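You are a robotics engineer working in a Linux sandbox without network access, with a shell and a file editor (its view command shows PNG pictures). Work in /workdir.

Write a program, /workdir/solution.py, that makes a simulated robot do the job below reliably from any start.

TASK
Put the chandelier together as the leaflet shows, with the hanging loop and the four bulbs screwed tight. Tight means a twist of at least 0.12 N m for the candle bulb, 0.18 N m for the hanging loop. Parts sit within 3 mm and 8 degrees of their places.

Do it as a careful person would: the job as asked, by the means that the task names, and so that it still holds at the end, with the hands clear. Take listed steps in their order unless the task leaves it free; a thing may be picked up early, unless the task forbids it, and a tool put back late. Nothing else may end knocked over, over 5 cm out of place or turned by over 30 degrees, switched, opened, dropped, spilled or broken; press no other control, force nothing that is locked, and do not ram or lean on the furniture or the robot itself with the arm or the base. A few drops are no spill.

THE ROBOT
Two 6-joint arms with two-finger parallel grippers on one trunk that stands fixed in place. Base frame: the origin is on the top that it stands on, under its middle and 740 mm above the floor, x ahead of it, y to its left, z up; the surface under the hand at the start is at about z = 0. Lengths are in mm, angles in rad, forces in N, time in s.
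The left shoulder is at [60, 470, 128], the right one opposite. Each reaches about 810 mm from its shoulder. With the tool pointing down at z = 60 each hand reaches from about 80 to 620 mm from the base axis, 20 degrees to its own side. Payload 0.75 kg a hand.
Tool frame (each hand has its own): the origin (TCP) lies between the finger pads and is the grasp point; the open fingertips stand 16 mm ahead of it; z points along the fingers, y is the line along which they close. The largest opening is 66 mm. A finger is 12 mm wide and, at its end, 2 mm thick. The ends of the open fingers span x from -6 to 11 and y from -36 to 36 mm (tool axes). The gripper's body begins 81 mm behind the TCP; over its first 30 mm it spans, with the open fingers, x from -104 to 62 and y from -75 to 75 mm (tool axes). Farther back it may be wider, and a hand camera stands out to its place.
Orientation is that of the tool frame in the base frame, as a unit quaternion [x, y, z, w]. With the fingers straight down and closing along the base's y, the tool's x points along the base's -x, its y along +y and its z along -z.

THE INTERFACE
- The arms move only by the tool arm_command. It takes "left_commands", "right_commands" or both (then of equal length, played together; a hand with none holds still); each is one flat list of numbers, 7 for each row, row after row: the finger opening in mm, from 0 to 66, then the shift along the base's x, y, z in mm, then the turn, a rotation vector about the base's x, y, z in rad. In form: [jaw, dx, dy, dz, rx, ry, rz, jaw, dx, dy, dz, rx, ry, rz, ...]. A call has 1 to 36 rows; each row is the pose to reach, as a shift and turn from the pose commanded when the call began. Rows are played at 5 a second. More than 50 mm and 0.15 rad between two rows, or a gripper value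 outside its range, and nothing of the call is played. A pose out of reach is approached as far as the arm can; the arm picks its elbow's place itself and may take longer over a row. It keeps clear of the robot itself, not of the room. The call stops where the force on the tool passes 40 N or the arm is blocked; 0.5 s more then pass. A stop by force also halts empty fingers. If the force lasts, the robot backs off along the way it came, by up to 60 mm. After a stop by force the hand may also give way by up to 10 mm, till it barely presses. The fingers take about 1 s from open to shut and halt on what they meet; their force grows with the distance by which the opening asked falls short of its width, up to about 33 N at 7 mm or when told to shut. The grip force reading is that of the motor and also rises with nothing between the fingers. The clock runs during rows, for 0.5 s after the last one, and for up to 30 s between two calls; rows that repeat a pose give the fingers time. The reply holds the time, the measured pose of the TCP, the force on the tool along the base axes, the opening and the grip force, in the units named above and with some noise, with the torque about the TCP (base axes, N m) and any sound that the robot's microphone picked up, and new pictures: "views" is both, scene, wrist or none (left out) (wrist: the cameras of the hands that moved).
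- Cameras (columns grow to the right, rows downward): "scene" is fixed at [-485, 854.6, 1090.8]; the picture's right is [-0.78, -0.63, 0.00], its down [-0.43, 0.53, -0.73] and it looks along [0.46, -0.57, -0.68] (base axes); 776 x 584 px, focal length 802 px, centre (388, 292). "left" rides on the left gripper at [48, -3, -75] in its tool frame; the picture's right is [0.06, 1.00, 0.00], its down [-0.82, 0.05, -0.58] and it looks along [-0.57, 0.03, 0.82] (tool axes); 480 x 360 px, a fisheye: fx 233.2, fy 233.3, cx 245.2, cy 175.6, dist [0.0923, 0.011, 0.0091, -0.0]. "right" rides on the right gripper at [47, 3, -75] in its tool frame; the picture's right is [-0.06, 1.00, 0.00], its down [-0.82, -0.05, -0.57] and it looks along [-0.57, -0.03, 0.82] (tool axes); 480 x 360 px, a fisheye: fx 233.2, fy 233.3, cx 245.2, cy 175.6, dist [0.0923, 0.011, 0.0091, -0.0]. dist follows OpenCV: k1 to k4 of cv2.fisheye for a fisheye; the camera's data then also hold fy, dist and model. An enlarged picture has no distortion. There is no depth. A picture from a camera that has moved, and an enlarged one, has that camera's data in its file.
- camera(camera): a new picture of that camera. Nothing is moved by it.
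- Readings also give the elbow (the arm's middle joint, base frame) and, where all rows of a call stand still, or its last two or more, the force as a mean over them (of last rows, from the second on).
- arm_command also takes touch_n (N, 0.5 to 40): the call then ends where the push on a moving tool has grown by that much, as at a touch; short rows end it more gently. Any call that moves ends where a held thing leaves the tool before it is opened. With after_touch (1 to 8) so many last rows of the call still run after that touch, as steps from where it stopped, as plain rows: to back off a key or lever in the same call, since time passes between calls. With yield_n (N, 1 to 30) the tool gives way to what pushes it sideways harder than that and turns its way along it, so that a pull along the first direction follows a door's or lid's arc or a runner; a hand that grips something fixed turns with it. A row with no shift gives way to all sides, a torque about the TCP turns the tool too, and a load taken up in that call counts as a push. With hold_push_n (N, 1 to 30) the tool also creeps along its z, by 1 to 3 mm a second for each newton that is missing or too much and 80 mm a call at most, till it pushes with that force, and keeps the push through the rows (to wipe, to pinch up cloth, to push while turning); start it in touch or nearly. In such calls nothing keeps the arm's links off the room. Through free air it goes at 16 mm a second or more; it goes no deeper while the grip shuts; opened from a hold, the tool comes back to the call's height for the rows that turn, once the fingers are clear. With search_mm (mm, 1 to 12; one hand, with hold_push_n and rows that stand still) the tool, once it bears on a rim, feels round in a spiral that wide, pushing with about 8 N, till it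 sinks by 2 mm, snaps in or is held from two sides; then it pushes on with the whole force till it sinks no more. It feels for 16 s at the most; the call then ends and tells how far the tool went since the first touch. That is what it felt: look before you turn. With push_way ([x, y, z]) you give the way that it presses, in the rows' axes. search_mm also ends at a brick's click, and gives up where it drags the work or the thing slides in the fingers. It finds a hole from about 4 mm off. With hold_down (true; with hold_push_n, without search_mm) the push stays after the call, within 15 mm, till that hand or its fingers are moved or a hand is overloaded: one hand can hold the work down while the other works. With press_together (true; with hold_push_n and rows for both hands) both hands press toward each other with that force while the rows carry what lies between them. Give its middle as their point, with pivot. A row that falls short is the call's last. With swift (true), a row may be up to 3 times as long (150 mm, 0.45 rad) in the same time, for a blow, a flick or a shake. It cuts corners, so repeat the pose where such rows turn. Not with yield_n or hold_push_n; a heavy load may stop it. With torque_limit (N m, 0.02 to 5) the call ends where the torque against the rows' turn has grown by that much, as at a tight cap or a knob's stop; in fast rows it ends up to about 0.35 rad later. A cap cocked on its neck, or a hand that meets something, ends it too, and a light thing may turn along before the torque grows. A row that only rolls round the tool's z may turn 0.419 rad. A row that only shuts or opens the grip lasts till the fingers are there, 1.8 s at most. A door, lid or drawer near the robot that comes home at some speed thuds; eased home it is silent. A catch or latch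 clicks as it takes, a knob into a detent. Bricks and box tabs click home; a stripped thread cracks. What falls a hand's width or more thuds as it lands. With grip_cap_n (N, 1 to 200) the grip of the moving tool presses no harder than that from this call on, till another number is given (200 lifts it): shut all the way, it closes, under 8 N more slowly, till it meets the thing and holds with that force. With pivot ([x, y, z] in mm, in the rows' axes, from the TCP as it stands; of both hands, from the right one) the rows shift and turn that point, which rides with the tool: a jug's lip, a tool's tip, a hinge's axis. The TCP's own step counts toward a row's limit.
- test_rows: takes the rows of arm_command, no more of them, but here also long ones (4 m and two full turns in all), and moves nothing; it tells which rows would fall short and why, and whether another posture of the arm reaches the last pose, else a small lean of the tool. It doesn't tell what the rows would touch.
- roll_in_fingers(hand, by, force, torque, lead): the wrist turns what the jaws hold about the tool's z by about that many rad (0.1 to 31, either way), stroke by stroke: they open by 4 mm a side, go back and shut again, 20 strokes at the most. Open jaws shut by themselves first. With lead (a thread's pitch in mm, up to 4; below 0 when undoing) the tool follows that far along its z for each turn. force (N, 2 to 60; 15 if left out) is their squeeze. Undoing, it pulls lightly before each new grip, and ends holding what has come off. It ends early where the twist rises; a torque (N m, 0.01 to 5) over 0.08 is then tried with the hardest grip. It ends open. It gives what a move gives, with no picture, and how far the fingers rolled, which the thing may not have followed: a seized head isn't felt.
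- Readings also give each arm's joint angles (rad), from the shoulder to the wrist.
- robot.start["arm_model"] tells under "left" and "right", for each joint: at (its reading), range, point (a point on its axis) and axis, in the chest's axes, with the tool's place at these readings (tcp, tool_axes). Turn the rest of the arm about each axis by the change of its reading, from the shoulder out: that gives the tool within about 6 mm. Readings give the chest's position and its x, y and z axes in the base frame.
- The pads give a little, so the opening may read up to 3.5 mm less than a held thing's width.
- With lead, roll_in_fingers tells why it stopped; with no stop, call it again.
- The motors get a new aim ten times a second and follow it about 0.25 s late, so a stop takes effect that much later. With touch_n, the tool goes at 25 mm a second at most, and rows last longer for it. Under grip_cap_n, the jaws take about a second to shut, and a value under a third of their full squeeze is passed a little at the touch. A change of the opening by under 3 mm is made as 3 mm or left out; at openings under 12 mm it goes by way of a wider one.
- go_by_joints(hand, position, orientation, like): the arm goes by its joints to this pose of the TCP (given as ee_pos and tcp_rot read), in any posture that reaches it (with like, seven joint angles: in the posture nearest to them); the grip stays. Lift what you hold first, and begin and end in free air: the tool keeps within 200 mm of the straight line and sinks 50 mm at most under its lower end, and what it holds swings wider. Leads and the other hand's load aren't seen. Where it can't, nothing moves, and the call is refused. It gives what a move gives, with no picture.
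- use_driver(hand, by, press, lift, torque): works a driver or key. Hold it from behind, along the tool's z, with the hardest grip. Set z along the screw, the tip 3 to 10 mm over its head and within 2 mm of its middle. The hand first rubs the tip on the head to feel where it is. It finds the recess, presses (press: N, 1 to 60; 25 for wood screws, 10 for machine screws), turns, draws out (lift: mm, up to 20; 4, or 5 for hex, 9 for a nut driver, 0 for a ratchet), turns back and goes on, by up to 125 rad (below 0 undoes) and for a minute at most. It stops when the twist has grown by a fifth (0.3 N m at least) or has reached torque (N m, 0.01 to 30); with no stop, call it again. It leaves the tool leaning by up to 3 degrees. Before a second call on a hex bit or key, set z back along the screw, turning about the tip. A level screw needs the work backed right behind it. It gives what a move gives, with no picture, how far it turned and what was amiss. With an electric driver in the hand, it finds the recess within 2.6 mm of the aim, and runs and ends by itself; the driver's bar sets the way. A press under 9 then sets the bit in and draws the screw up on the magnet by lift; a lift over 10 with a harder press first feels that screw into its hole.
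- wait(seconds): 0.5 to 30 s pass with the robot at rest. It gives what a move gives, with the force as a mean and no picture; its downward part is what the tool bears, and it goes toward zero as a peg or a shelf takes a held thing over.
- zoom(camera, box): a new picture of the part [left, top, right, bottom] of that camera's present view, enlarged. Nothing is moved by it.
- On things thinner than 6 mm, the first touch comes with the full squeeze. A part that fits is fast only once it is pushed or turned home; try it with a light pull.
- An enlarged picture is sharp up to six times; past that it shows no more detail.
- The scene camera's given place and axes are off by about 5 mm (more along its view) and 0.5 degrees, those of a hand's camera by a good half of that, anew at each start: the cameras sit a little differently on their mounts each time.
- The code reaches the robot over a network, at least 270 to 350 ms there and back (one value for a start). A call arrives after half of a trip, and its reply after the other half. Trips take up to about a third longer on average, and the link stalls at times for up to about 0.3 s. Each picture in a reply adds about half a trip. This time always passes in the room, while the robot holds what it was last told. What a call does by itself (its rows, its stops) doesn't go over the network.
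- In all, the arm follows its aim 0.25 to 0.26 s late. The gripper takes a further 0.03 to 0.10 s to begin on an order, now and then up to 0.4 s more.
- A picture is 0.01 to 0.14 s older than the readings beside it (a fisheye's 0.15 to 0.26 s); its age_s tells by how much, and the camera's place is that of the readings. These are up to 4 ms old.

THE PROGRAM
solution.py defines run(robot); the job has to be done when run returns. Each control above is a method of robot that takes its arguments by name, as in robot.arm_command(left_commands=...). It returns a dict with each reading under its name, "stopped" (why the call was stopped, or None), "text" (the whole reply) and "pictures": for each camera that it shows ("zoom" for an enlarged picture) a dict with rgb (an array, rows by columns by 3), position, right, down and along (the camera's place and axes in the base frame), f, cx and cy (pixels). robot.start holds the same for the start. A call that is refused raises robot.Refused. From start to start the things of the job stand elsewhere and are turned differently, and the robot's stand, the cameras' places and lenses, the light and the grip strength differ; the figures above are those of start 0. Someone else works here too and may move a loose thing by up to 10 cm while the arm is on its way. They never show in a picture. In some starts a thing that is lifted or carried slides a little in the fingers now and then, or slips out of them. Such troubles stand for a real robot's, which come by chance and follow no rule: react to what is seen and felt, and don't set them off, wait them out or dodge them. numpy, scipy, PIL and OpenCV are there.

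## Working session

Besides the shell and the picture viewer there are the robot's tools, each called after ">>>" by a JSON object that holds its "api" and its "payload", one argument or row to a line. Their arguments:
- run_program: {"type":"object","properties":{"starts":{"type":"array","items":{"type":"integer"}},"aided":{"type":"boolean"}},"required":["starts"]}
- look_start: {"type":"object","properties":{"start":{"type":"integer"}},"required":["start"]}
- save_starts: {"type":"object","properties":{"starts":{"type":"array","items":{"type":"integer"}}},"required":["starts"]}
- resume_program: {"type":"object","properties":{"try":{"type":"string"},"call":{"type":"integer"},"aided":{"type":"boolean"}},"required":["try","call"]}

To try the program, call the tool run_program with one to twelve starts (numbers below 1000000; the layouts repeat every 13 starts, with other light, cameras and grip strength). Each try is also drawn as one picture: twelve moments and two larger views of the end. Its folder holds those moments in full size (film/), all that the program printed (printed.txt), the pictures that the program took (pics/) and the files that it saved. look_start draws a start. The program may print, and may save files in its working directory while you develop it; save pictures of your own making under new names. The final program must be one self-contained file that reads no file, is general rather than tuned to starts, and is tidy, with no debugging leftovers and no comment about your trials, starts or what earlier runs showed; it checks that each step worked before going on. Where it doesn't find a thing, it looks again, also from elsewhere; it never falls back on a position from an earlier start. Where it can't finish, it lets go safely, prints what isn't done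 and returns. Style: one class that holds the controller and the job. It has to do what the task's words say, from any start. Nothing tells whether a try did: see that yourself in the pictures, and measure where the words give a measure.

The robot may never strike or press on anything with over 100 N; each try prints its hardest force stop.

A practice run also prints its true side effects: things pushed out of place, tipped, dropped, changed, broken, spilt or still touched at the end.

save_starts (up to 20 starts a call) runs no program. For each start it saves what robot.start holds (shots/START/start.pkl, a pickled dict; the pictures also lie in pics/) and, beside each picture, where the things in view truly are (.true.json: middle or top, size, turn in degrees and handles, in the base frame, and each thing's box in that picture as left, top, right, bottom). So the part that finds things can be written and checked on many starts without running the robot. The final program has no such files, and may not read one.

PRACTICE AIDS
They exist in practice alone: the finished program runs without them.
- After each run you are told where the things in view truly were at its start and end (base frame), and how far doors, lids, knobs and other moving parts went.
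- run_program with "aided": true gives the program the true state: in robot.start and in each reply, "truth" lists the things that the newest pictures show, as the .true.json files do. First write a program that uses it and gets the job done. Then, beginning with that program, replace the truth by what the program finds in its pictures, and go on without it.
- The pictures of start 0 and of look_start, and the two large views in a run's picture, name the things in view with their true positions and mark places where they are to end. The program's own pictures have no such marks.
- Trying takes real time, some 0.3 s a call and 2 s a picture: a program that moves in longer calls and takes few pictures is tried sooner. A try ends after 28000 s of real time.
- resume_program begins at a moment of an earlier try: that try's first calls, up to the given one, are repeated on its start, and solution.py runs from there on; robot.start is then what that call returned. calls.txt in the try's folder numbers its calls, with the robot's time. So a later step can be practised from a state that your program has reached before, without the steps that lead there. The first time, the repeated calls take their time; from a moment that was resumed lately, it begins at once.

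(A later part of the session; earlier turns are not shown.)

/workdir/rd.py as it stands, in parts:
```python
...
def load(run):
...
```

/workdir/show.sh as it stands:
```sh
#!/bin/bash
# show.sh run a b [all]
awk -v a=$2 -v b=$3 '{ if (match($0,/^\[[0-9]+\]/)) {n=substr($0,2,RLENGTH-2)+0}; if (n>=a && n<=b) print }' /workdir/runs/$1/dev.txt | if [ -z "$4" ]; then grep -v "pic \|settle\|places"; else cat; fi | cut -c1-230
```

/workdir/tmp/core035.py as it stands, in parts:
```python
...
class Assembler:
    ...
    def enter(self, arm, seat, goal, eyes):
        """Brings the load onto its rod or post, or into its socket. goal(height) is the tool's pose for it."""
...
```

>>> {"api": "run_program", "payload": {
  "starts": [142,143,144,145,146,147,148,149,150,151,152,153]
}}

```text
start 142: the program ran to its end; ended at 2575 s after 993 calls; force stops 0; side effects: none; picture: runs/035_start142/film.png
truly, at the start (base frame, mm): drip dish middle [70.0, 188.0, 9.0], turned -98.0 degrees; candle collar middle [305.0, 234.0, 8.0], turned -97.0 degrees; candle sleeve middle [159.0, -122.0, 25.0], turned -96.0 degrees; drip dish middle [66.0, 321.0, 9.0], turned -118.0 degrees; candle collar middle [294.0, 297.0, 8.0], turned -86.0 degrees; candle sleeve middle [221.0, -256.0, 25.0], turned -90.0 degrees; drip dish middle [188.0, 215.0, 9.0], turned -86.0 degrees; candle collar middle [261.0, 363.0, 8.0], turned -101.0 degrees; candle sleeve middle [163.0, -214.0, 25.0], turned -55.0 degrees; drip dish middle [160.0, 337.0, 9.0], turned -117.0 degrees; candle collar middle [313.0, 366.0, 8.0], turned -87.0 degrees; candle sleeve middle [197.0, -364.0, 25.0], turned -53.0 degrees; center vase middle [92.0, -128.0, 34.0], turned -112.0 degrees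; neck bead middle [131.0, -266.0, 14.0], turned -90.0 degrees; candle bulb middle [270.0, -166.0, 50.0], turned -90.0 degrees; candle bulb middle [270.0, -232.0, 50.0], turned -90.0 degrees
truly, at the end (base frame, mm): drip dish middle [285.0, 106.0, 51.0], turned 142.0 degrees; candle collar middle [286.0, 106.0, 53.0], turned -28.0 degrees; candle sleeve middle [285.0, 106.0, 86.0], turned -85.0 degrees; drip dish middle [257.0, -68.0, 51.0], turned 31.0 degrees; candle collar middle [110.0, 134.0, 53.0], turned -22.0 degrees; candle sleeve middle [258.0, -68.0, 86.0], turned -48.0 degrees; drip dish middle [111.0, 133.0, 51.0], turned -27.0 degrees; candle collar middle [258.0, -68.0, 53.0], turned -49.0 degrees; candle sleeve middle [110.0, 133.0, 86.0], turned -3.0 degrees; drip dish middle [83.0, -41.0, 51.0], turned -78.0 degrees; candle collar middle [83.0, -41.0, 53.0], turned 126.0 degrees; candle sleeve middle [83.0, -41.0, 86.0], turned -51.0 degrees; center vase middle [185.0, 33.0, 76.0], turned -91.0 degrees; neck bead middle [184.0, 33.0, 124.0], turned -90.0 degrees; candle bulb middle [258.0, -68.0, 142.0], turned -105.0 degrees; candle bulb middle [83.0, -41.0, 142.0], turned -156.0 degrees
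Setback: the dish is not where it was expected.
The chandelier is put together.

start 143: the program ran to its end; ended at 2840 s after 1086 calls; force stops 0; side effects: none; picture: runs/035_start143/film.png
truly, at the start (base frame, mm): drip dish middle [6.0, 237.0, 9.0], turned -91.0 degrees; candle collar middle [268.0, 233.0, 8.0], turned -97.0 degrees; candle sleeve middle [184.0, -143.0, 25.0], turned -89.0 degrees; drip dish middle [91.0, 329.0, 9.0], turned -71.0 degrees; candle collar middle [361.0, 284.0, 8.0], turned -70.0 degrees; candle sleeve middle [199.0, -206.0, 25.0], turned -102.0 degrees; drip dish middle [190.0, 251.0, 9.0], turned -89.0 degrees; candle collar middle [294.0, 308.0, 8.0], turned -88.0 degrees; candle sleeve middle [214.0, -276.0, 25.0], turned -71.0 degrees; drip dish middle [111.0, 226.0, 9.0], turned -100.0 degrees; candle collar middle [323.0, 437.0, 8.0], turned -75.0 degrees; candle sleeve middle [177.0, -390.0, 25.0], turned -122.0 degrees; center vase middle [106.0, -148.0, 34.0], turned -65.0 degrees; neck bead middle [131.0, -305.0, 14.0], turned -86.0 degrees; candle bulb middle [270.0, -166.0, 50.0], turned -90.0 degrees; candle bulb middle [270.0, -232.0, 50.0], turned -90.0 degrees
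truly, at the end (base frame, mm): drip dish middle [284.0, 105.0, 51.0], turned 61.0 degrees; candle collar middle [109.0, 127.0, 53.0], turned -98.0 degrees; candle sleeve middle [284.0, 104.0, 86.0], turned -80.0 degrees; drip dish middle [262.0, -71.0, 51.0], turned 88.0 degrees; candle collar middle [85.0, -47.0, 53.0], turned -117.0 degrees; candle sleeve middle [110.0, 128.0, 86.0], turned -39.0 degrees; drip dish middle [109.0, 128.0, 51.0], turned -128.0 degrees; candle collar middle [261.0, -70.0, 53.0], turned -15.0 degrees; candle sleeve middle [87.0, -47.0, 86.0], turned 76.0 degrees; drip dish middle [87.0, -46.0, 51.0], turned -108.0 degrees; candle collar middle [286.0, 105.0, 53.0], turned -68.0 degrees; candle sleeve middle [262.0, -70.0, 86.0], turned -169.0 degrees; center vase middle [185.0, 28.0, 76.0], turned -40.0 degrees; neck bead middle [186.0, 28.0, 124.0], turned 98.0 degrees; candle bulb middle [261.0, -70.0, 142.0], turned -107.0 degrees; candle bulb middle [86.0, -47.0, 142.0], turned -155.0 degrees
Setback: the collar is not where it was expected.
Setback: the bulb or its seat is not where it was expected.
Setback: the right arm cannot reach [273. 120. 183.].
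Setback: the right arm cannot reach [273. 119. 183.].
Setback: the bulb or its seat is not where it was expected.
The chandelier is put together.

start 144: the program ran to its end; ended at 2678 s after 1025 calls; force stops 0; side effects: none; picture: runs/035_start144/film.png
truly, at the start (base frame, mm): drip dish middle [42.0, 186.0, 9.0], turned -96.0 degrees; candle collar middle [231.0, 196.0, 8.0], turned -91.0 degrees; candle sleeve middle [144.0, -113.0, 25.0], turned -72.0 degrees; drip dish middle [47.0, 288.0, 9.0], turned -87.0 degrees; candle collar middle [258.0, 275.0, 8.0], turned -93.0 degrees; candle sleeve middle [220.0, -194.0, 25.0], turned -55.0 degrees; drip dish middle [171.0, 212.0, 9.0], turned -88.0 degrees; candle collar middle [279.0, 348.0, 8.0], turned -101.0 degrees; candle sleeve middle [168.0, -262.0, 25.0], turned -64.0 degrees; drip dish middle [174.0, 316.0, 9.0], turned -82.0 degrees; candle collar middle [220.0, 409.0, 8.0], turned -79.0 degrees; candle sleeve middle [156.0, -346.0, 25.0], turned -64.0 degrees; center vase middle [44.0, -185.0, 34.0], turned -112.0 degrees; neck bead middle [103.0, -287.0, 14.0], turned -111.0 degrees; candle bulb middle [270.0, -166.0, 50.0], turned -90.0 degrees; candle bulb middle [270.0, -232.0, 50.0], turned -90.0 degrees
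truly, at the end (base frame, mm): drip dish middle [107.0, 123.0, 51.0], turned -40.0 degrees; candle collar middle [92.0, -53.0, 53.0], turned 153.0 degrees; candle sleeve middle [283.0, 108.0, 86.0], turned -139.0 degrees; drip dish middle [269.0, -68.0, 51.0], turned 178.0 degrees; candle collar middle [283.0, 109.0, 53.0], turned -20.0 degrees; candle sleeve middle [268.0, -67.0, 86.0], turned -12.0 degrees; drip dish middle [283.0, 108.0, 51.0], turned -55.0 degrees; candle collar middle [107.0, 123.0, 53.0], turned -95.0 degrees; candle sleeve middle [106.0, 123.0, 86.0], turned 11.0 degrees; drip dish middle [92.0, -52.0, 51.0], turned -56.0 degrees; candle collar middle [268.0, -67.0, 53.0], turned 7.0 degrees; candle sleeve middle [92.0, -53.0, 86.0], turned -120.0 degrees; center vase middle [187.0, 28.0, 76.0], turned -99.0 degrees; neck bead middle [188.0, 28.0, 124.0], turned -88.0 degrees; candle bulb middle [268.0, -68.0, 142.0], turned -100.0 degrees; candle bulb middle [92.0, -53.0, 142.0], turned -154.0 degrees
Setback: the bead is not where it was expected.
Setback: the bulb or its seat is not where it was expected.
Setback: the bulb or its seat is not where it was expected.
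The chandelier is put together.

start 145: the program ran to its end; ended at 1706 s after 558 calls; force stops 0; side effects: none; picture: runs/035_start145/film.png
truly, at the start (base frame, mm): drip dish middle [14.0, 169.0, 9.0], turned -124.0 degrees; candle collar middle [303.0, 212.0, 8.0], turned -51.0 degrees; candle sleeve middle [286.0, -116.0, 25.0], turned -65.0 degrees; drip dish middle [-14.0, 275.0, 9.0], turned -93.0 degrees; candle collar middle [350.0, 281.0, 8.0], turned -86.0 degrees; candle sleeve middle [124.0, -105.0, 25.0], turned -102.0 degrees; drip dish middle [163.0, 186.0, 9.0], turned -89.0 degrees; candle collar middle [243.0, 243.0, 8.0], turned -61.0 degrees; candle sleeve middle [128.0, -327.0, 25.0], turned -80.0 degrees; drip dish middle [165.0, 297.0, 9.0], turned -62.0 degrees; candle collar middle [396.0, 404.0, 8.0], turned -113.0 degrees; candle sleeve middle [192.0, -284.0, 25.0], turned -81.0 degrees; center vase middle [18.0, -109.0, 34.0], turned -106.0 degrees; neck bead middle [76.0, -204.0, 14.0], turned -91.0 degrees; candle bulb middle [270.0, -166.0, 50.0], turned -90.0 degrees; candle bulb middle [270.0, -232.0, 50.0], turned -90.0 degrees
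truly, at the end (base frame, mm): 
Setback: the bead is not where it was expected.
Setback: the dish has slipped out of the fingers.
Setback: the dish is not where it was expected.
Setback: the dish is not where it was expected.
Setback: the dish is not where it was expected.
Setback: the dish is not where it was expected.
Setback: the dish is not where it was expected.
Setback: the dish is not where it was expected.
Setback: the dish is not where it was expected.
Setback: the dish is not where it was expected.
Setback: the dish is not where it was expected.
Giving up: the step for the dish keeps failing.
Not done: dish, dish, dish, dish, collar, collar, collar, collar, sleeve, sleeve, sleeve, sleeve, bulb, bulb, bulb, bulb.

start 146: the program ran to its end; ended at 2543 s after 954 calls; force stops 0; side effects: none; picture: runs/035_start146/film.png
truly, at the start (base frame, mm): drip dish middle [48.0, 238.0, 9.0], turned -92.0 degrees; candle collar middle [288.0, 191.0, 8.0], turned -68.0 degrees; candle sleeve middle [169.0, -153.0, 25.0], turned -80.0 degrees; drip dish middle [82.0, 334.0, 9.0], turned -88.0 degrees; candle collar middle [275.0, 262.0, 8.0], turned -75.0 degrees; candle sleeve middle [210.0, -225.0, 25.0], turned -87.0 degrees; drip dish middle [201.0, 225.0, 9.0], turned -100.0 degrees; candle collar middle [325.0, 377.0, 8.0], turned -67.0 degrees; candle sleeve middle [131.0, -336.0, 25.0], turned -104.0 degrees; drip dish middle [195.0, 325.0, 9.0], turned -55.0 degrees; candle collar middle [260.0, 428.0, 8.0], turned -52.0 degrees; candle sleeve middle [207.0, -348.0, 25.0], turned -76.0 degrees; center vase middle [84.0, -137.0, 34.0], turned -111.0 degrees; neck bead middle [104.0, -246.0, 14.0], turned -103.0 degrees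; candle bulb middle [270.0, -166.0, 50.0], turned -90.0 degrees; candle bulb middle [270.0, -232.0, 50.0], turned -90.0 degrees
truly, at the end (base frame, mm): drip dish middle [279.0, 114.0, 51.0], turned 34.0 degrees; candle collar middle [91.0, -50.0, 53.0], turned -141.0 degrees; candle sleeve middle [280.0, 114.0, 86.0], turned -53.0 degrees; drip dish middle [269.0, -62.0, 51.0], turned 81.0 degrees; candle collar middle [104.0, 125.0, 53.0], turned -28.0 degrees; candle sleeve middle [103.0, 126.0, 86.0], turned -20.0 degrees; drip dish middle [103.0, 126.0, 51.0], turned -113.0 degrees; candle collar middle [280.0, 114.0, 53.0], turned -38.0 degrees; candle sleeve middle [92.0, -51.0, 86.0], turned -158.0 degrees; drip dish middle [92.0, -51.0, 51.0], turned -47.0 degrees; candle collar middle [268.0, -62.0, 53.0], turned 7.0 degrees; candle sleeve middle [268.0, -61.0, 86.0], turned -27.0 degrees; center vase middle [186.0, 32.0, 76.0], turned -84.0 degrees; neck bead middle [186.0, 31.0, 124.0], turned -35.0 degrees; candle bulb middle [268.0, -62.0, 142.0], turned -98.0 degrees; candle bulb middle [92.0, -51.0, 142.0], turned -148.0 degrees
The chandelier is put together.

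start 147: the program ran to its end; ended at 2614 s after 991 calls; force stops 0; side effects: none; picture: runs/035_start147/film.png
truly, at the start (base frame, mm): drip dish middle [56.0, 216.0, 9.0], turned -76.0 degrees; candle collar middle [274.0, 168.0, 8.0], turned -90.0 degrees; candle sleeve middle [79.0, -137.0, 25.0], turned -122.0 degrees; drip dish middle [81.0, 316.0, 9.0], turned -65.0 degrees; candle collar middle [270.0, 289.0, 8.0], turned -90.0 degrees; candle sleeve middle [260.0, -111.0, 25.0], turned -62.0 degrees; drip dish middle [183.0, 201.0, 9.0], turned -81.0 degrees; candle collar middle [285.0, 349.0, 8.0], turned -96.0 degrees; candle sleeve middle [73.0, -278.0, 25.0], turned -69.0 degrees; drip dish middle [203.0, 311.0, 9.0], turned -80.0 degrees; candle collar middle [312.0, 454.0, 8.0], turned -63.0 degrees; candle sleeve middle [178.0, -400.0, 25.0], turned -60.0 degrees; center vase middle [8.0, -121.0, 34.0], turned -119.0 degrees; neck bead middle [8.0, -273.0, 14.0], turned -72.0 degrees; candle bulb middle [270.0, -166.0, 50.0], turned -90.0 degrees; candle bulb middle [270.0, -232.0, 50.0], turned -90.0 degrees
truly, at the end (base frame, mm): drip dish middle [113.0, 136.0, 51.0], turned 176.0 degrees; candle collar middle [254.0, -71.0, 53.0], turned -78.0 degrees; candle sleeve middle [287.0, 103.0, 86.0], turned -118.0 degrees; drip dish middle [255.0, -70.0, 51.0], turned 85.0 degrees; candle collar middle [113.0, 136.0, 53.0], turned -27.0 degrees; candle sleeve middle [255.0, -70.0, 86.0], turned -103.0 degrees; drip dish middle [286.0, 103.0, 51.0], turned 9.0 degrees; candle collar middle [80.0, -38.0, 53.0], turned 131.0 degrees; candle sleeve middle [114.0, 135.0, 86.0], turned 145.0 degrees; drip dish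 middle [80.0, -38.0, 51.0], turned -52.0 degrees; candle collar middle [287.0, 104.0, 53.0], turned -70.0 degrees; candle sleeve middle [81.0, -37.0, 86.0], turned -114.0 degrees; center vase middle [185.0, 33.0, 76.0], turned -90.0 degrees; neck bead middle [184.0, 33.0, 124.0], turned -26.0 degrees; candle bulb middle [254.0, -71.0, 142.0], turned -102.0 degrees; candle bulb middle [81.0, -38.0, 142.0], turned -145.0 degrees
Setback: the collar has slipped out of the fingers.
The chandelier is put together.

start 148: the program ran to its end; ended at 2466 s after 955 calls; force stops 0; side effects: none; picture: runs/035_start148/film.png
truly, at the start (base frame, mm): drip dish middle [58.0, 203.0, 9.0], turned -76.0 degrees; candle collar middle [241.0, 234.0, 8.0], turned -119.0 degrees; candle sleeve middle [200.0, -154.0, 25.0], turned -104.0 degrees; drip dish middle [42.0, 301.0, 9.0], turned -100.0 degrees; candle collar middle [288.0, 291.0, 8.0], turned -91.0 degrees; candle sleeve middle [201.0, -256.0, 25.0], turned -87.0 degrees; drip dish middle [141.0, 189.0, 9.0], turned -101.0 degrees; candle collar middle [218.0, 328.0, 8.0], turned -81.0 degrees; candle sleeve middle [90.0, -242.0, 25.0], turned -101.0 degrees; drip dish middle [154.0, 350.0, 9.0], turned -85.0 degrees; candle collar middle [263.0, 411.0, 8.0], turned -60.0 degrees; candle sleeve middle [157.0, -256.0, 25.0], turned -92.0 degrees; center vase middle [34.0, -149.0, 34.0], turned -62.0 degrees; neck bead middle [107.0, -126.0, 14.0], turned -90.0 degrees; candle bulb middle [270.0, -166.0, 50.0], turned -90.0 degrees; candle bulb middle [270.0, -232.0, 50.0], turned -90.0 degrees
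truly, at the end (base frame, mm): drip dish middle [270.0, 120.0, 51.0], turned -22.0 degrees; candle collar middle [271.0, 122.0, 53.0], turned 9.0 degrees; candle sleeve middle [270.0, 121.0, 86.0], turned -84.0 degrees; drip dish middle [99.0, -61.0, 51.0], turned 63.0 degrees; candle collar middle [95.0, 116.0, 53.0], turned -123.0 degrees; candle sleeve middle [276.0, -55.0, 86.0], turned -40.0 degrees; drip dish middle [94.0, 117.0, 51.0], turned -49.0 degrees; candle collar middle [99.0, -61.0, 53.0], turned 64.0 degrees; candle sleeve middle [94.0, 115.0, 86.0], turned -24.0 degrees; drip dish middle [276.0, -56.0, 51.0], turned 52.0 degrees; candle collar middle [277.0, -56.0, 53.0], turned 8.0 degrees; candle sleeve middle [100.0, -61.0, 86.0], turned -86.0 degrees; center vase middle [184.0, 30.0, 76.0], turned -30.0 degrees; neck bead middle [185.0, 31.0, 124.0], turned -118.0 degrees; candle bulb middle [276.0, -55.0, 142.0], turned -100.0 degrees; candle bulb middle [99.0, -60.0, 142.0], turned -143.0 degrees
The chandelier is put together.

start 149: the simulator could not run this start; take another

start 150: the program ran to its end; ended at 2572 s after 1002 calls; force stops 0; side effects: none; picture: runs/035_start150/film.png
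truly, at the start (base frame, mm): drip dish middle [19.0, 218.0, 9.0], turned -80.0 degrees; candle collar middle [306.0, 172.0, 8.0], turned -81.0 degrees; candle sleeve middle [124.0, -172.0, 25.0], turned -76.0 degrees; drip dish middle [14.0, 326.0, 9.0], turned -69.0 degrees; candle collar middle [243.0, 278.0, 8.0], turned -60.0 degrees; candle sleeve middle [187.0, -106.0, 25.0], turned -102.0 degrees; drip dish middle [137.0, 228.0, 9.0], turned -84.0 degrees; candle collar middle [314.0, 349.0, 8.0], turned -116.0 degrees; candle sleeve middle [105.0, -242.0, 25.0], turned -89.0 degrees; drip dish middle [166.0, 347.0, 9.0], turned -89.0 degrees; candle collar middle [190.0, 432.0, 8.0], turned -128.0 degrees; candle sleeve middle [189.0, -355.0, 25.0], turned -118.0 degrees; center vase middle [60.0, -166.0, 34.0], turned -86.0 degrees; neck bead middle [11.0, -246.0, 14.0], turned -59.0 degrees; candle bulb middle [270.0, -166.0, 50.0], turned -90.0 degrees; candle bulb middle [270.0, -232.0, 50.0], turned -90.0 degrees
truly, at the end (base frame, mm): drip dish middle [267.0, 124.0, 51.0], turned 43.0 degrees; candle collar middle [103.0, -64.0, 53.0], turned -52.0 degrees; candle sleeve middle [90.0, 112.0, 86.0], turned -79.0 degrees; drip dish middle [280.0, -52.0, 51.0], turned 117.0 degrees; candle collar middle [90.0, 111.0, 53.0], turned -11.0 degrees; candle sleeve middle [266.0, 124.0, 86.0], turned -54.0 degrees; drip dish middle [91.0, 111.0, 51.0], turned 124.0 degrees; candle collar middle [267.0, 124.0, 53.0], turned -101.0 degrees; candle sleeve middle [103.0, -65.0, 86.0], turned -167.0 degrees; drip dish middle [102.0, -65.0, 51.0], turned -36.0 degrees; candle collar middle [280.0, -51.0, 53.0], turned -42.0 degrees; candle sleeve middle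 [279.0, -51.0, 86.0], turned -12.0 degrees; center vase middle [185.0, 30.0, 76.0], turned -23.0 degrees; neck bead middle [184.0, 31.0, 124.0], turned -6.0 degrees; candle bulb middle [279.0, -52.0, 142.0], turned -105.0 degrees; candle bulb middle [103.0, -65.0, 142.0], turned -142.0 degrees
Setback: the dish has turned in the fingers.
The chandelier is put together.

start 151: the program ran to its end; ended at 2554 s after 975 calls; force stops 0; side effects: none; picture: runs/035_start151/film.png
truly, at the start (base frame, mm): drip dish middle [6.0, 201.0, 9.0], turned -75.0 degrees; candle collar middle [351.0, 186.0, 8.0], turned -59.0 degrees; candle sleeve middle [254.0, -114.0, 25.0], turned -70.0 degrees; drip dish middle [72.0, 305.0, 9.0], turned -95.0 degrees; candle collar middle [265.0, 249.0, 8.0], turned -85.0 degrees; candle sleeve middle [125.0, -143.0, 25.0], turned -86.0 degrees; drip dish middle [138.0, 218.0, 9.0], turned -70.0 degrees; candle collar middle [366.0, 289.0, 8.0], turned -94.0 degrees; candle sleeve middle [209.0, -254.0, 25.0], turned -73.0 degrees; drip dish middle [187.0, 310.0, 9.0], turned -93.0 degrees; candle collar middle [351.0, 422.0, 8.0], turned -106.0 degrees; candle sleeve middle [122.0, -332.0, 25.0], turned -111.0 degrees; center vase middle [2.0, -98.0, 34.0], turned -85.0 degrees; neck bead middle [109.0, -242.0, 14.0], turned -86.0 degrees; candle bulb middle [270.0, -166.0, 50.0], turned -90.0 degrees; candle bulb middle [270.0, -232.0, 50.0], turned -90.0 degrees
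truly, at the end (base frame, mm): drip dish middle [285.0, 107.0, 51.0], turned 19.0 degrees; candle collar middle [263.0, -67.0, 53.0], turned -65.0 degrees; candle sleeve middle [262.0, -66.0, 86.0], turned -117.0 degrees; drip dish middle [263.0, -67.0, 51.0], turned 71.0 degrees; candle collar middle [87.0, -44.0, 53.0], turned 178.0 degrees; candle sleeve middle [286.0, 109.0, 86.0], turned -55.0 degrees; drip dish middle [111.0, 131.0, 51.0], turned -38.0 degrees; candle collar middle [287.0, 108.0, 53.0], turned -62.0 degrees; candle sleeve middle [88.0, -43.0, 86.0], turned -60.0 degrees; drip dish middle [88.0, -44.0, 51.0], turned -84.0 degrees; candle collar middle [111.0, 132.0, 53.0], turned -112.0 degrees; candle sleeve middle [111.0, 131.0, 86.0], turned 17.0 degrees; center vase middle [187.0, 32.0, 76.0], turned -153.0 degrees; neck bead middle [187.0, 32.0, 124.0], turned 151.0 degrees; candle bulb middle [263.0, -67.0, 142.0], turned -103.0 degrees; candle bulb middle [87.0, -44.0, 142.0], turned -154.0 degrees
Setback: the loop has turned in the fingers.
The chandelier is put together.

start 152: the program ran to its end; ended at 2537 s after 954 calls; force stops 0; side effects: none; picture: runs/035_start152/film.png
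truly, at the start (base frame, mm): drip dish middle [10.0, 116.0, 9.0], turned -95.0 degrees; candle collar middle [249.0, 192.0, 8.0], turned -120.0 degrees; candle sleeve middle [133.0, -180.0, 25.0], turned -72.0 degrees; drip dish middle [45.0, 327.0, 9.0], turned -71.0 degrees; candle collar middle [232.0, 300.0, 8.0], turned -80.0 degrees; candle sleeve middle [155.0, -129.0, 25.0], turned -120.0 degrees; drip dish middle [123.0, 192.0, 9.0], turned -105.0 degrees; candle collar middle [337.0, 318.0, 8.0], turned -98.0 degrees; candle sleeve middle [116.0, -274.0, 25.0], turned -107.0 degrees; drip dish middle [152.0, 304.0, 9.0], turned -83.0 degrees; candle collar middle [184.0, 447.0, 8.0], turned -100.0 degrees; candle sleeve middle [217.0, -344.0, 25.0], turned -106.0 degrees; center vase middle [64.0, -161.0, 34.0], turned -111.0 degrees; neck bead middle [42.0, -281.0, 14.0], turned -113.0 degrees; candle bulb middle [270.0, -166.0, 50.0], turned -90.0 degrees; candle bulb middle [270.0, -232.0, 50.0], turned -90.0 degrees
truly, at the end (base frame, mm): drip dish middle [96.0, -57.0, 51.0], turned 153.0 degrees; candle collar middle [96.0, -57.0, 53.0], turned 135.0 degrees; candle sleeve middle [274.0, 119.0, 86.0], turned -40.0 degrees; drip dish middle [273.0, -57.0, 51.0], turned 108.0 degrees; candle collar middle [98.0, 120.0, 53.0], turned -49.0 degrees; candle sleeve middle [97.0, 119.0, 86.0], turned -154.0 degrees; drip dish middle [98.0, 119.0, 51.0], turned -26.0 degrees; candle collar middle [274.0, 119.0, 53.0], turned -67.0 degrees; candle sleeve middle [96.0, -56.0, 86.0], turned -171.0 degrees; drip dish middle [274.0, 118.0, 51.0], turned -31.0 degrees; candle collar middle [273.0, -58.0, 53.0], turned -22.0 degrees; candle sleeve middle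 [273.0, -57.0, 86.0], turned -59.0 degrees; center vase middle [185.0, 31.0, 76.0], turned -52.0 degrees; neck bead middle [185.0, 31.0, 124.0], turned -43.0 degrees; candle bulb middle [273.0, -58.0, 142.0], turned -102.0 degrees; candle bulb middle [96.0, -57.0, 142.0], turned -152.0 degrees
Setback: the dish is not where it was expected.
The chandelier is put together.

start 153: the program ran to its end; ended at 2549 s after 968 calls; force stops 0; side effects: none; picture: runs/035_start153/film.png
truly, at the start (base frame, mm): drip dish middle [45.0, 194.0, 9.0], turned -121.0 degrees; candle collar middle [298.0, 184.0, 8.0], turned -111.0 degrees; candle sleeve middle [215.0, -147.0, 25.0], turned -90.0 degrees; drip dish middle [77.0, 281.0, 9.0], turned -84.0 degrees; candle collar middle [365.0, 278.0, 8.0], turned -89.0 degrees; candle sleeve middle [169.0, -142.0, 25.0], turned -59.0 degrees; drip dish middle [171.0, 214.0, 9.0], turned -88.0 degrees; candle collar middle [263.0, 278.0, 8.0], turned -96.0 degrees; candle sleeve middle [203.0, -211.0, 25.0], turned -78.0 degrees; drip dish middle [171.0, 368.0, 9.0], turned -62.0 degrees; candle collar middle [246.0, 369.0, 8.0], turned -67.0 degrees; candle sleeve middle [130.0, -284.0, 25.0], turned -126.0 degrees; center vase middle [100.0, -149.0, 34.0], turned -83.0 degrees; neck bead middle [73.0, -218.0, 14.0], turned -71.0 degrees; candle bulb middle [270.0, -166.0, 50.0], turned -90.0 degrees; candle bulb middle [270.0, -232.0, 50.0], turned -90.0 degrees
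truly, at the end (base frame, mm): drip dish middle [108.0, 128.0, 51.0], turned -57.0 degrees; candle collar middle [264.0, -67.0, 53.0], turned -86.0 degrees; candle sleeve middle [264.0, -67.0, 86.0], turned -26.0 degrees; drip dish middle [89.0, -47.0, 51.0], turned 82.0 degrees; candle collar middle [284.0, 108.0, 53.0], turned -44.0 degrees; candle sleeve middle [109.0, 128.0, 86.0], turned -25.0 degrees; drip dish middle [284.0, 109.0, 51.0], turned 6.0 degrees; candle collar middle [108.0, 128.0, 53.0], turned -62.0 degrees; candle sleeve middle [88.0, -46.0, 86.0], turned -72.0 degrees; drip dish middle [263.0, -67.0, 51.0], turned 128.0 degrees; candle collar middle [88.0, -47.0, 53.0], turned 58.0 degrees; candle sleeve middle [284.0, 108.0, 86.0], turned -16.0 degrees; center vase middle [187.0, 30.0, 76.0], turned -60.0 degrees; neck bead middle [186.0, 31.0, 124.0], turned -46.0 degrees; candle bulb middle [264.0, -67.0, 142.0], turned -95.0 degrees; candle bulb middle [88.0, -47.0, 142.0], turned -162.0 degrees
The chandelier is put together.
```

```bash
cd /workdir && cp tmp/core034.py solution.py && ls runs | tail -14; ls runs/035_start149 2>/dev/null; tail -5 runs/035_start149/dev.txt; grep -n "SETBACK" runs/035_start145/dev.txt | head -4; ./show.sh 035_start145 265 345 all
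```

```text
033_start139
034_start140
034_start141
035_start142
035_start143
035_start144
035_start145
035_start146
035_start147
035_start148
035_start150
035_start151
035_start152
035_start153
60:[69] SETBACK in complete : the bead is not where it was expected
228:[277] SETBACK in complete : the dish has slipped out of the fingers
251:[307] SETBACK in complete : the dish is not where it was expected
274:[335] SETBACK in complete : the dish is not where it was expected
[265]  pick dish left [ 12.  170.3] lean 0.0 hd 290 cost 0.3
[268]     pic 75 l frame:0.87 bulb:0.43 bulb:0.00 vase:0.93 dish:0.89 dish:0.80 sleeve:0.88 sleeve:0.62 sleeve:0.91
[269]     pic 76 l frame:0.79 dish:0.89
[269]    look True dish at [-82.   51.7  -0.8] tilt [-0.   0.2]  frame [183.2  31. ] 0.4 F [1.0, 0.9, 0.2]
[270]    settle 2 n 1 err [ 1.5 -0.2 -0.4] 0.010
[273]    settle 1.5 n 2 err [ 0.1 -1.2  0.5] 0.015
[274]     pic 77 l frame:0.74 bulb:0.00 dish:0.90 sleeve:0.48 sleeve:0.67
[274]    look True dish at [-81.8  51.4  -0.7] tilt [-0.   0.2]  frame [183.2  31. ] 0.4 F [0.4, -2.5, -1.7]
[274]    settle 0.8 n 0 err [-0.5 -0.   0.2] 0.013
[276]  picked held [2.7 0.  8. ] lean 0.01 w 57.0 f 21.1
[277]   STOPPED stopped in row 4 (left hand): the held thing left the tool; the commanded pose is now the measured one
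[277] SETBACK in complete : the dish has slipped out of the fingers
[277]  recover
[281]  inspect
[281]   park right
[284]     pic 78 l frame:0.89 bulb:1.00 bulb:0.62 bulb:0.78 bulb:0.70 vase:0.88 dish:0.76 loop:0.89 bead:0.83 collar:1.00 sleeve:0.82 sleeve:0.72 sleeve:0.85 sleeve:0.80
[286]     pic 79 l frame:0.90 bulb:0.82 bulb:1.00 vase:0.80 dish:0.78 loop:0.86 bead:1.00 collar:0.87 collar:1.00 sleeve:0.95 sleeve:0.84
[288]     pic 80 l frame:0.88 bulb:0.94 bulb:0.67 bulb:0.66 bulb:0.59 vase:0.73 dish:0.58 loop:0.81 bead:0.94 sleeve:0.88 sleeve:0.86 sleeve:0.72
[288]   park left
[291]     pic 81 r frame:0.60 bulb:1.00 vase:0.72 dish:0.85 dish:0.82 loop:0.77 bead:0.74 collar:0.76 collar:0.74 collar:0.78 collar:0.70 sleeve:0.82 sleeve:0.92
[293]     pic 82 r frame:0.73 bulb:1.00 vase:0.67 dish:0.78 loop:0.63 bead:0.98 collar:0.81 collar:0.86 collar:0.71 sleeve:0.94 sleeve:0.66
[295]     pic 83 r frame:0.72 vase:0.55 dish:0.54 dish:0.56 dish:0.79 loop:0.78 bead:0.88 collar:0.75 sleeve:0.69 sleeve:0.98
[295]  INSPECTED 6 frame:1.68 vase:1.60 bead:1.90 loop:1.68 todo 16
[295]    places vase[ 0.3 -0.8 41.5] bead[  0.2   0.8 109.8] loop[  0.2  -0.1 137.8]
[295]  search ['dish']
[298]     pic 84 l frame:0.83 vase:0.93 dish:0.89 dish:0.58 bead:0.56 sleeve:0.64
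[300]     pic 85 l frame:0.94 bulb:0.93 dish:0.91 dish:0.88 dish:0.59 collar:0.77 collar:0.86 sleeve:0.81 sleeve:0.76 sleeve:0.89
[302]     pic 86 l frame:0.89 bulb:0.63 bulb:0.91 bulb:0.65 vase:1.00 dish:0.96 dish:0.90 dish:0.63 loop:0.96 bead:1.00 sleeve:0.77 sleeve:0.86 sleeve:0.73 sleeve:0.74
[302]  searched, missing []
[302] STEP 3 dish t 862.3 cpu 77
[303]  pick dish left [-24. 140.] lean 0.0 hd 230 cost 0.28
[306]     pic 87 l frame:0.76 dish:0.38
[307]     pic 88 l dish:0.23
[307]    look False dish at [-116.5   22.3   -0.9] tilt [-0.1  0.2]  frame [183.3  31.1] 0.4 F [-0.6, -0.1, -1.7]
[307] SETBACK in complete : the dish is not where it was expected
[307]  recover
[309]  inspect
[309]   park right
[312]     pic 89 l frame:0.90 bulb:1.00 bulb:0.66 bulb:0.77 bulb:0.75 vase:0.90 dish:0.68 loop:0.90 bead:0.83 sleeve:0.89 sleeve:0.74 sleeve:0.92 sleeve:0.73
[314]     pic 90 l frame:0.91 bulb:0.86 bulb:1.00 vase:0.77 dish:0.79 loop:0.87 bead:1.00 collar:0.84 collar:1.00 sleeve:0.87 sleeve:0.84
[316]     pic 91 l frame:0.88 bulb:0.97 bulb:0.66 bulb:0.74 bulb:0.62 vase:0.75 dish:0.55 loop:0.82 bead:0.90 sleeve:0.90 sleeve:0.79 sleeve:0.53
[316]   park left
[319]     pic 92 r frame:0.61 bulb:1.00 vase:0.67 dish:0.89 dish:0.83 loop:0.74 bead:0.74 collar:0.78 collar:0.68 collar:0.75 collar:0.70 sleeve:0.79 sleeve:0.90
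[321]     pic 93 r frame:0.73 bulb:1.00 vase:0.66 dish:0.85 loop:0.61 bead:0.96 collar:0.81 collar:0.83 collar:0.91 collar:0.64 sleeve:0.93 sleeve:0.60
[323]     pic 94 r frame:0.73 vase:0.53 dish:0.57 dish:0.53 dish:0.73 loop:0.76 bead:0.92 collar:0.76 sleeve:0.46 sleeve:1.00
[323]  INSPECTED 6 frame:1.70 vase:1.61 bead:1.89 loop:1.68 todo 16
[323]    places vase[ 0.3 -0.7 41.5] bead[  0.2   0.8 109.9] loop[  0.2  -0.2 137.8]
[323]  search ['dish']
[326]     pic 95 l frame:0.90 vase:0.96 dish:0.55 bead:0.31 sleeve:0.83
[328]     pic 96 l frame:0.93 dish:0.94 dish:0.74 collar:0.81 collar:0.83 sleeve:0.81
[330]     pic 97 l frame:0.87 bulb:0.20 bulb:0.74 bulb:0.62 vase:0.94 dish:0.92 dish:0.82 loop:0.92 bead:0.97 sleeve:0.84 sleeve:0.88 sleeve:0.58 sleeve:0.72
[330]  searched, missing []
[330] STEP 3 dish t 954.4 cpu 82
[331]  pick dish left [-26. 140.] lean 0.0 hd 230 cost 0.27
[334]     pic 98 l frame:0.56 dish:0.41
[335]     pic 99 l dish:0.24
[335]    look False dish at [-116.9   22.1   -1. ] tilt [-0.1  0.1]  frame [183.2  31.1] 0.4 F [-1.8, -5.3, -0.3]
[335] SETBACK in complete : the dish is not where it was expected
[335]  recover
[337]  inspect
[337]   park right
[340]     pic 100 l frame:0.90 bulb:1.00 bulb:0.68 bulb:0.80 bulb:0.72 vase:0.92 dish:0.70 loop:0.90 bead:0.81 sleeve:0.86 sleeve:0.76 sleeve:0.96 sleeve:0.85
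[342]     pic 101 l frame:0.90 bulb:0.86 bulb:0.83 vase:0.81 dish:0.77 loop:0.85 bead:0.92 collar:0.86 collar:1.00 sleeve:0.85 sleeve:0.86
[344]     pic 102 l frame:0.89 bulb:0.97 bulb:0.68 bulb:0.73 bulb:0.64 vase:0.76 dish:0.59 loop:0.81 bead:0.90 sleeve:0.92 sleeve:0.80 sleeve:0.57
[344]   park lefttail: cannot open 'runs/035_start149/dev.txt' for reading: No such file or directory
```

View /workdir/runs/035_start145/film.png

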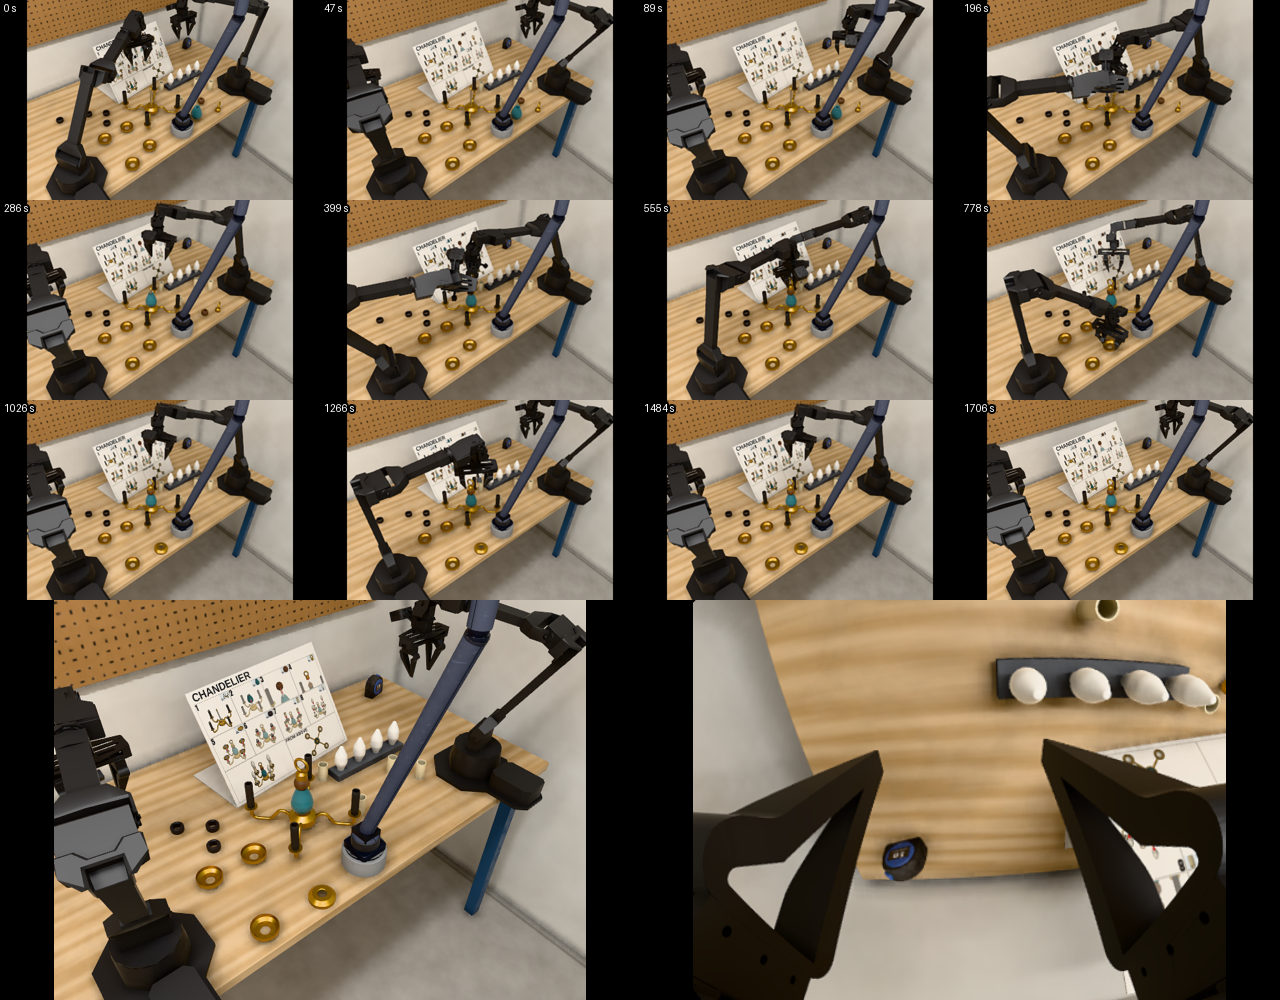

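```bash
cd /workdir && for s in 143 144 147 150 151; do echo == $s; grep "SETBACK" runs/035_start$s/dev.txt | cut -c1-120; done; python3 tmp/enterstat.py 035; python3 tmp/screwstat.py 035; python3 - <<'E'
import pickle,numpy as np
np.set_printoptions(suppress=True,linewidth=200,precision=2)
rows=pickle.load(open('tmp/enter.pkl','rb'))
ent={'vase':150.7,'bead':150.7,'loop':150.7}
for r in rows:
    if r[4][2]>ent.get(r[1],113)-2.5 or np.hypot(*r[4][:2])>2.5 or abs(r[5])>0.05: print(r[0],r[7],r[1],r[2],round(r[3]),r[4],'dtilt %.2f lean %.2f'%(r[5],r[6]))
E
```

```text
== 143
[404] SETBACK in complete : the collar is not where it was expected
[690] SETBACK in complete : the bulb or its seat is not where it was expected
[699] SETBACK in complete : the right arm cannot reach [273. 120. 183.]
[706] SETBACK in complete : the right arm cannot reach [273. 119. 183.]
[750] SETBACK in complete : the bulb or its seat is not where it was expected
== 144
[69] SETBACK in complete : the bead is not where it was expected
[690] SETBACK in complete : the bulb or its seat is not where it was expected
[705] SETBACK in complete : the bulb or its seat is not where it was expected
== 147
[376] SETBACK in complete : the collar has slipped out of the fingers
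== 150
[270] SETBACK in complete : the dish has turned in the fingers
== 151
[111] SETBACK in complete : the loop has turned in the fingers
vase (45, 91) n 11 miss 0 tilt>0.05: 0 >0.1: 0 lat 0.85
bead (45, 91) n 11 miss 0 tilt>0.05: 0 >0.1: 0 lat 0.50
loop (45, 91) n 11 miss 0 tilt>0.05: 0 >0.1: 0 lat 0.54
dish (20, 45) n 2 miss 0 tilt>0.05: 0 >0.1: 0 lat 0.89
dish (45, 91) n 38 miss 0 tilt>0.05: 1 >0.1: 1 lat 0.90
collar (45, 91) n 40 miss 2 tilt>0.05: 1 >0.1: 0 lat 0.76
sleeve (20, 45) n 1 miss 0 tilt>0.05: 0 >0.1: 0 lat 1.00
sleeve (45, 91) n 39 miss 0 tilt>0.05: 0 >0.1: 0 lat 0.63
bulb (45, 91) n 41 miss 1 tilt>0.05: 3 >0.1: 1 lat 0.81
('bulb', '....T') 40
('loop', '...........T') 4
('loop', '...........xT') 1
('loop', '...........xxT') 1
('loop', '..........T') 5
loop [137.  137.  137.6 138.1 138.1] [0.43 0.43 0.48 0.53 0.54]
bulb [ 97.9  98.2  98.8  99.6 100.2] [0.22 0.22 0.26 0.37 0.45]
035_start143 727 bulb right 56 [   5.7 -305.2   11.8] dtilt 0.00 lean 0.62
035_start148 446 collar left 89 [  2.4  -3.8 111.9] dtilt 0.03 lean 0.31
035_start150 267 dish left 47 [ -0.3  -0.1 107.2] dtilt -0.41 lean -0.01
035_start150 484 collar left 63 [  2.4  -3.6 111.8] dtilt 0.09 lean 0.31
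035_start151 658 bulb right 61 [  0.2   0.4 110.5] dtilt -0.07 lean 0.61
035_start152 655 bulb right 63 [  0.6   0.3 110.4] dtilt -0.09 lean 0.62
035_start153 651 bulb right 65 [  0.8   2.  109.8] dtilt -0.16 lean 0.62
```

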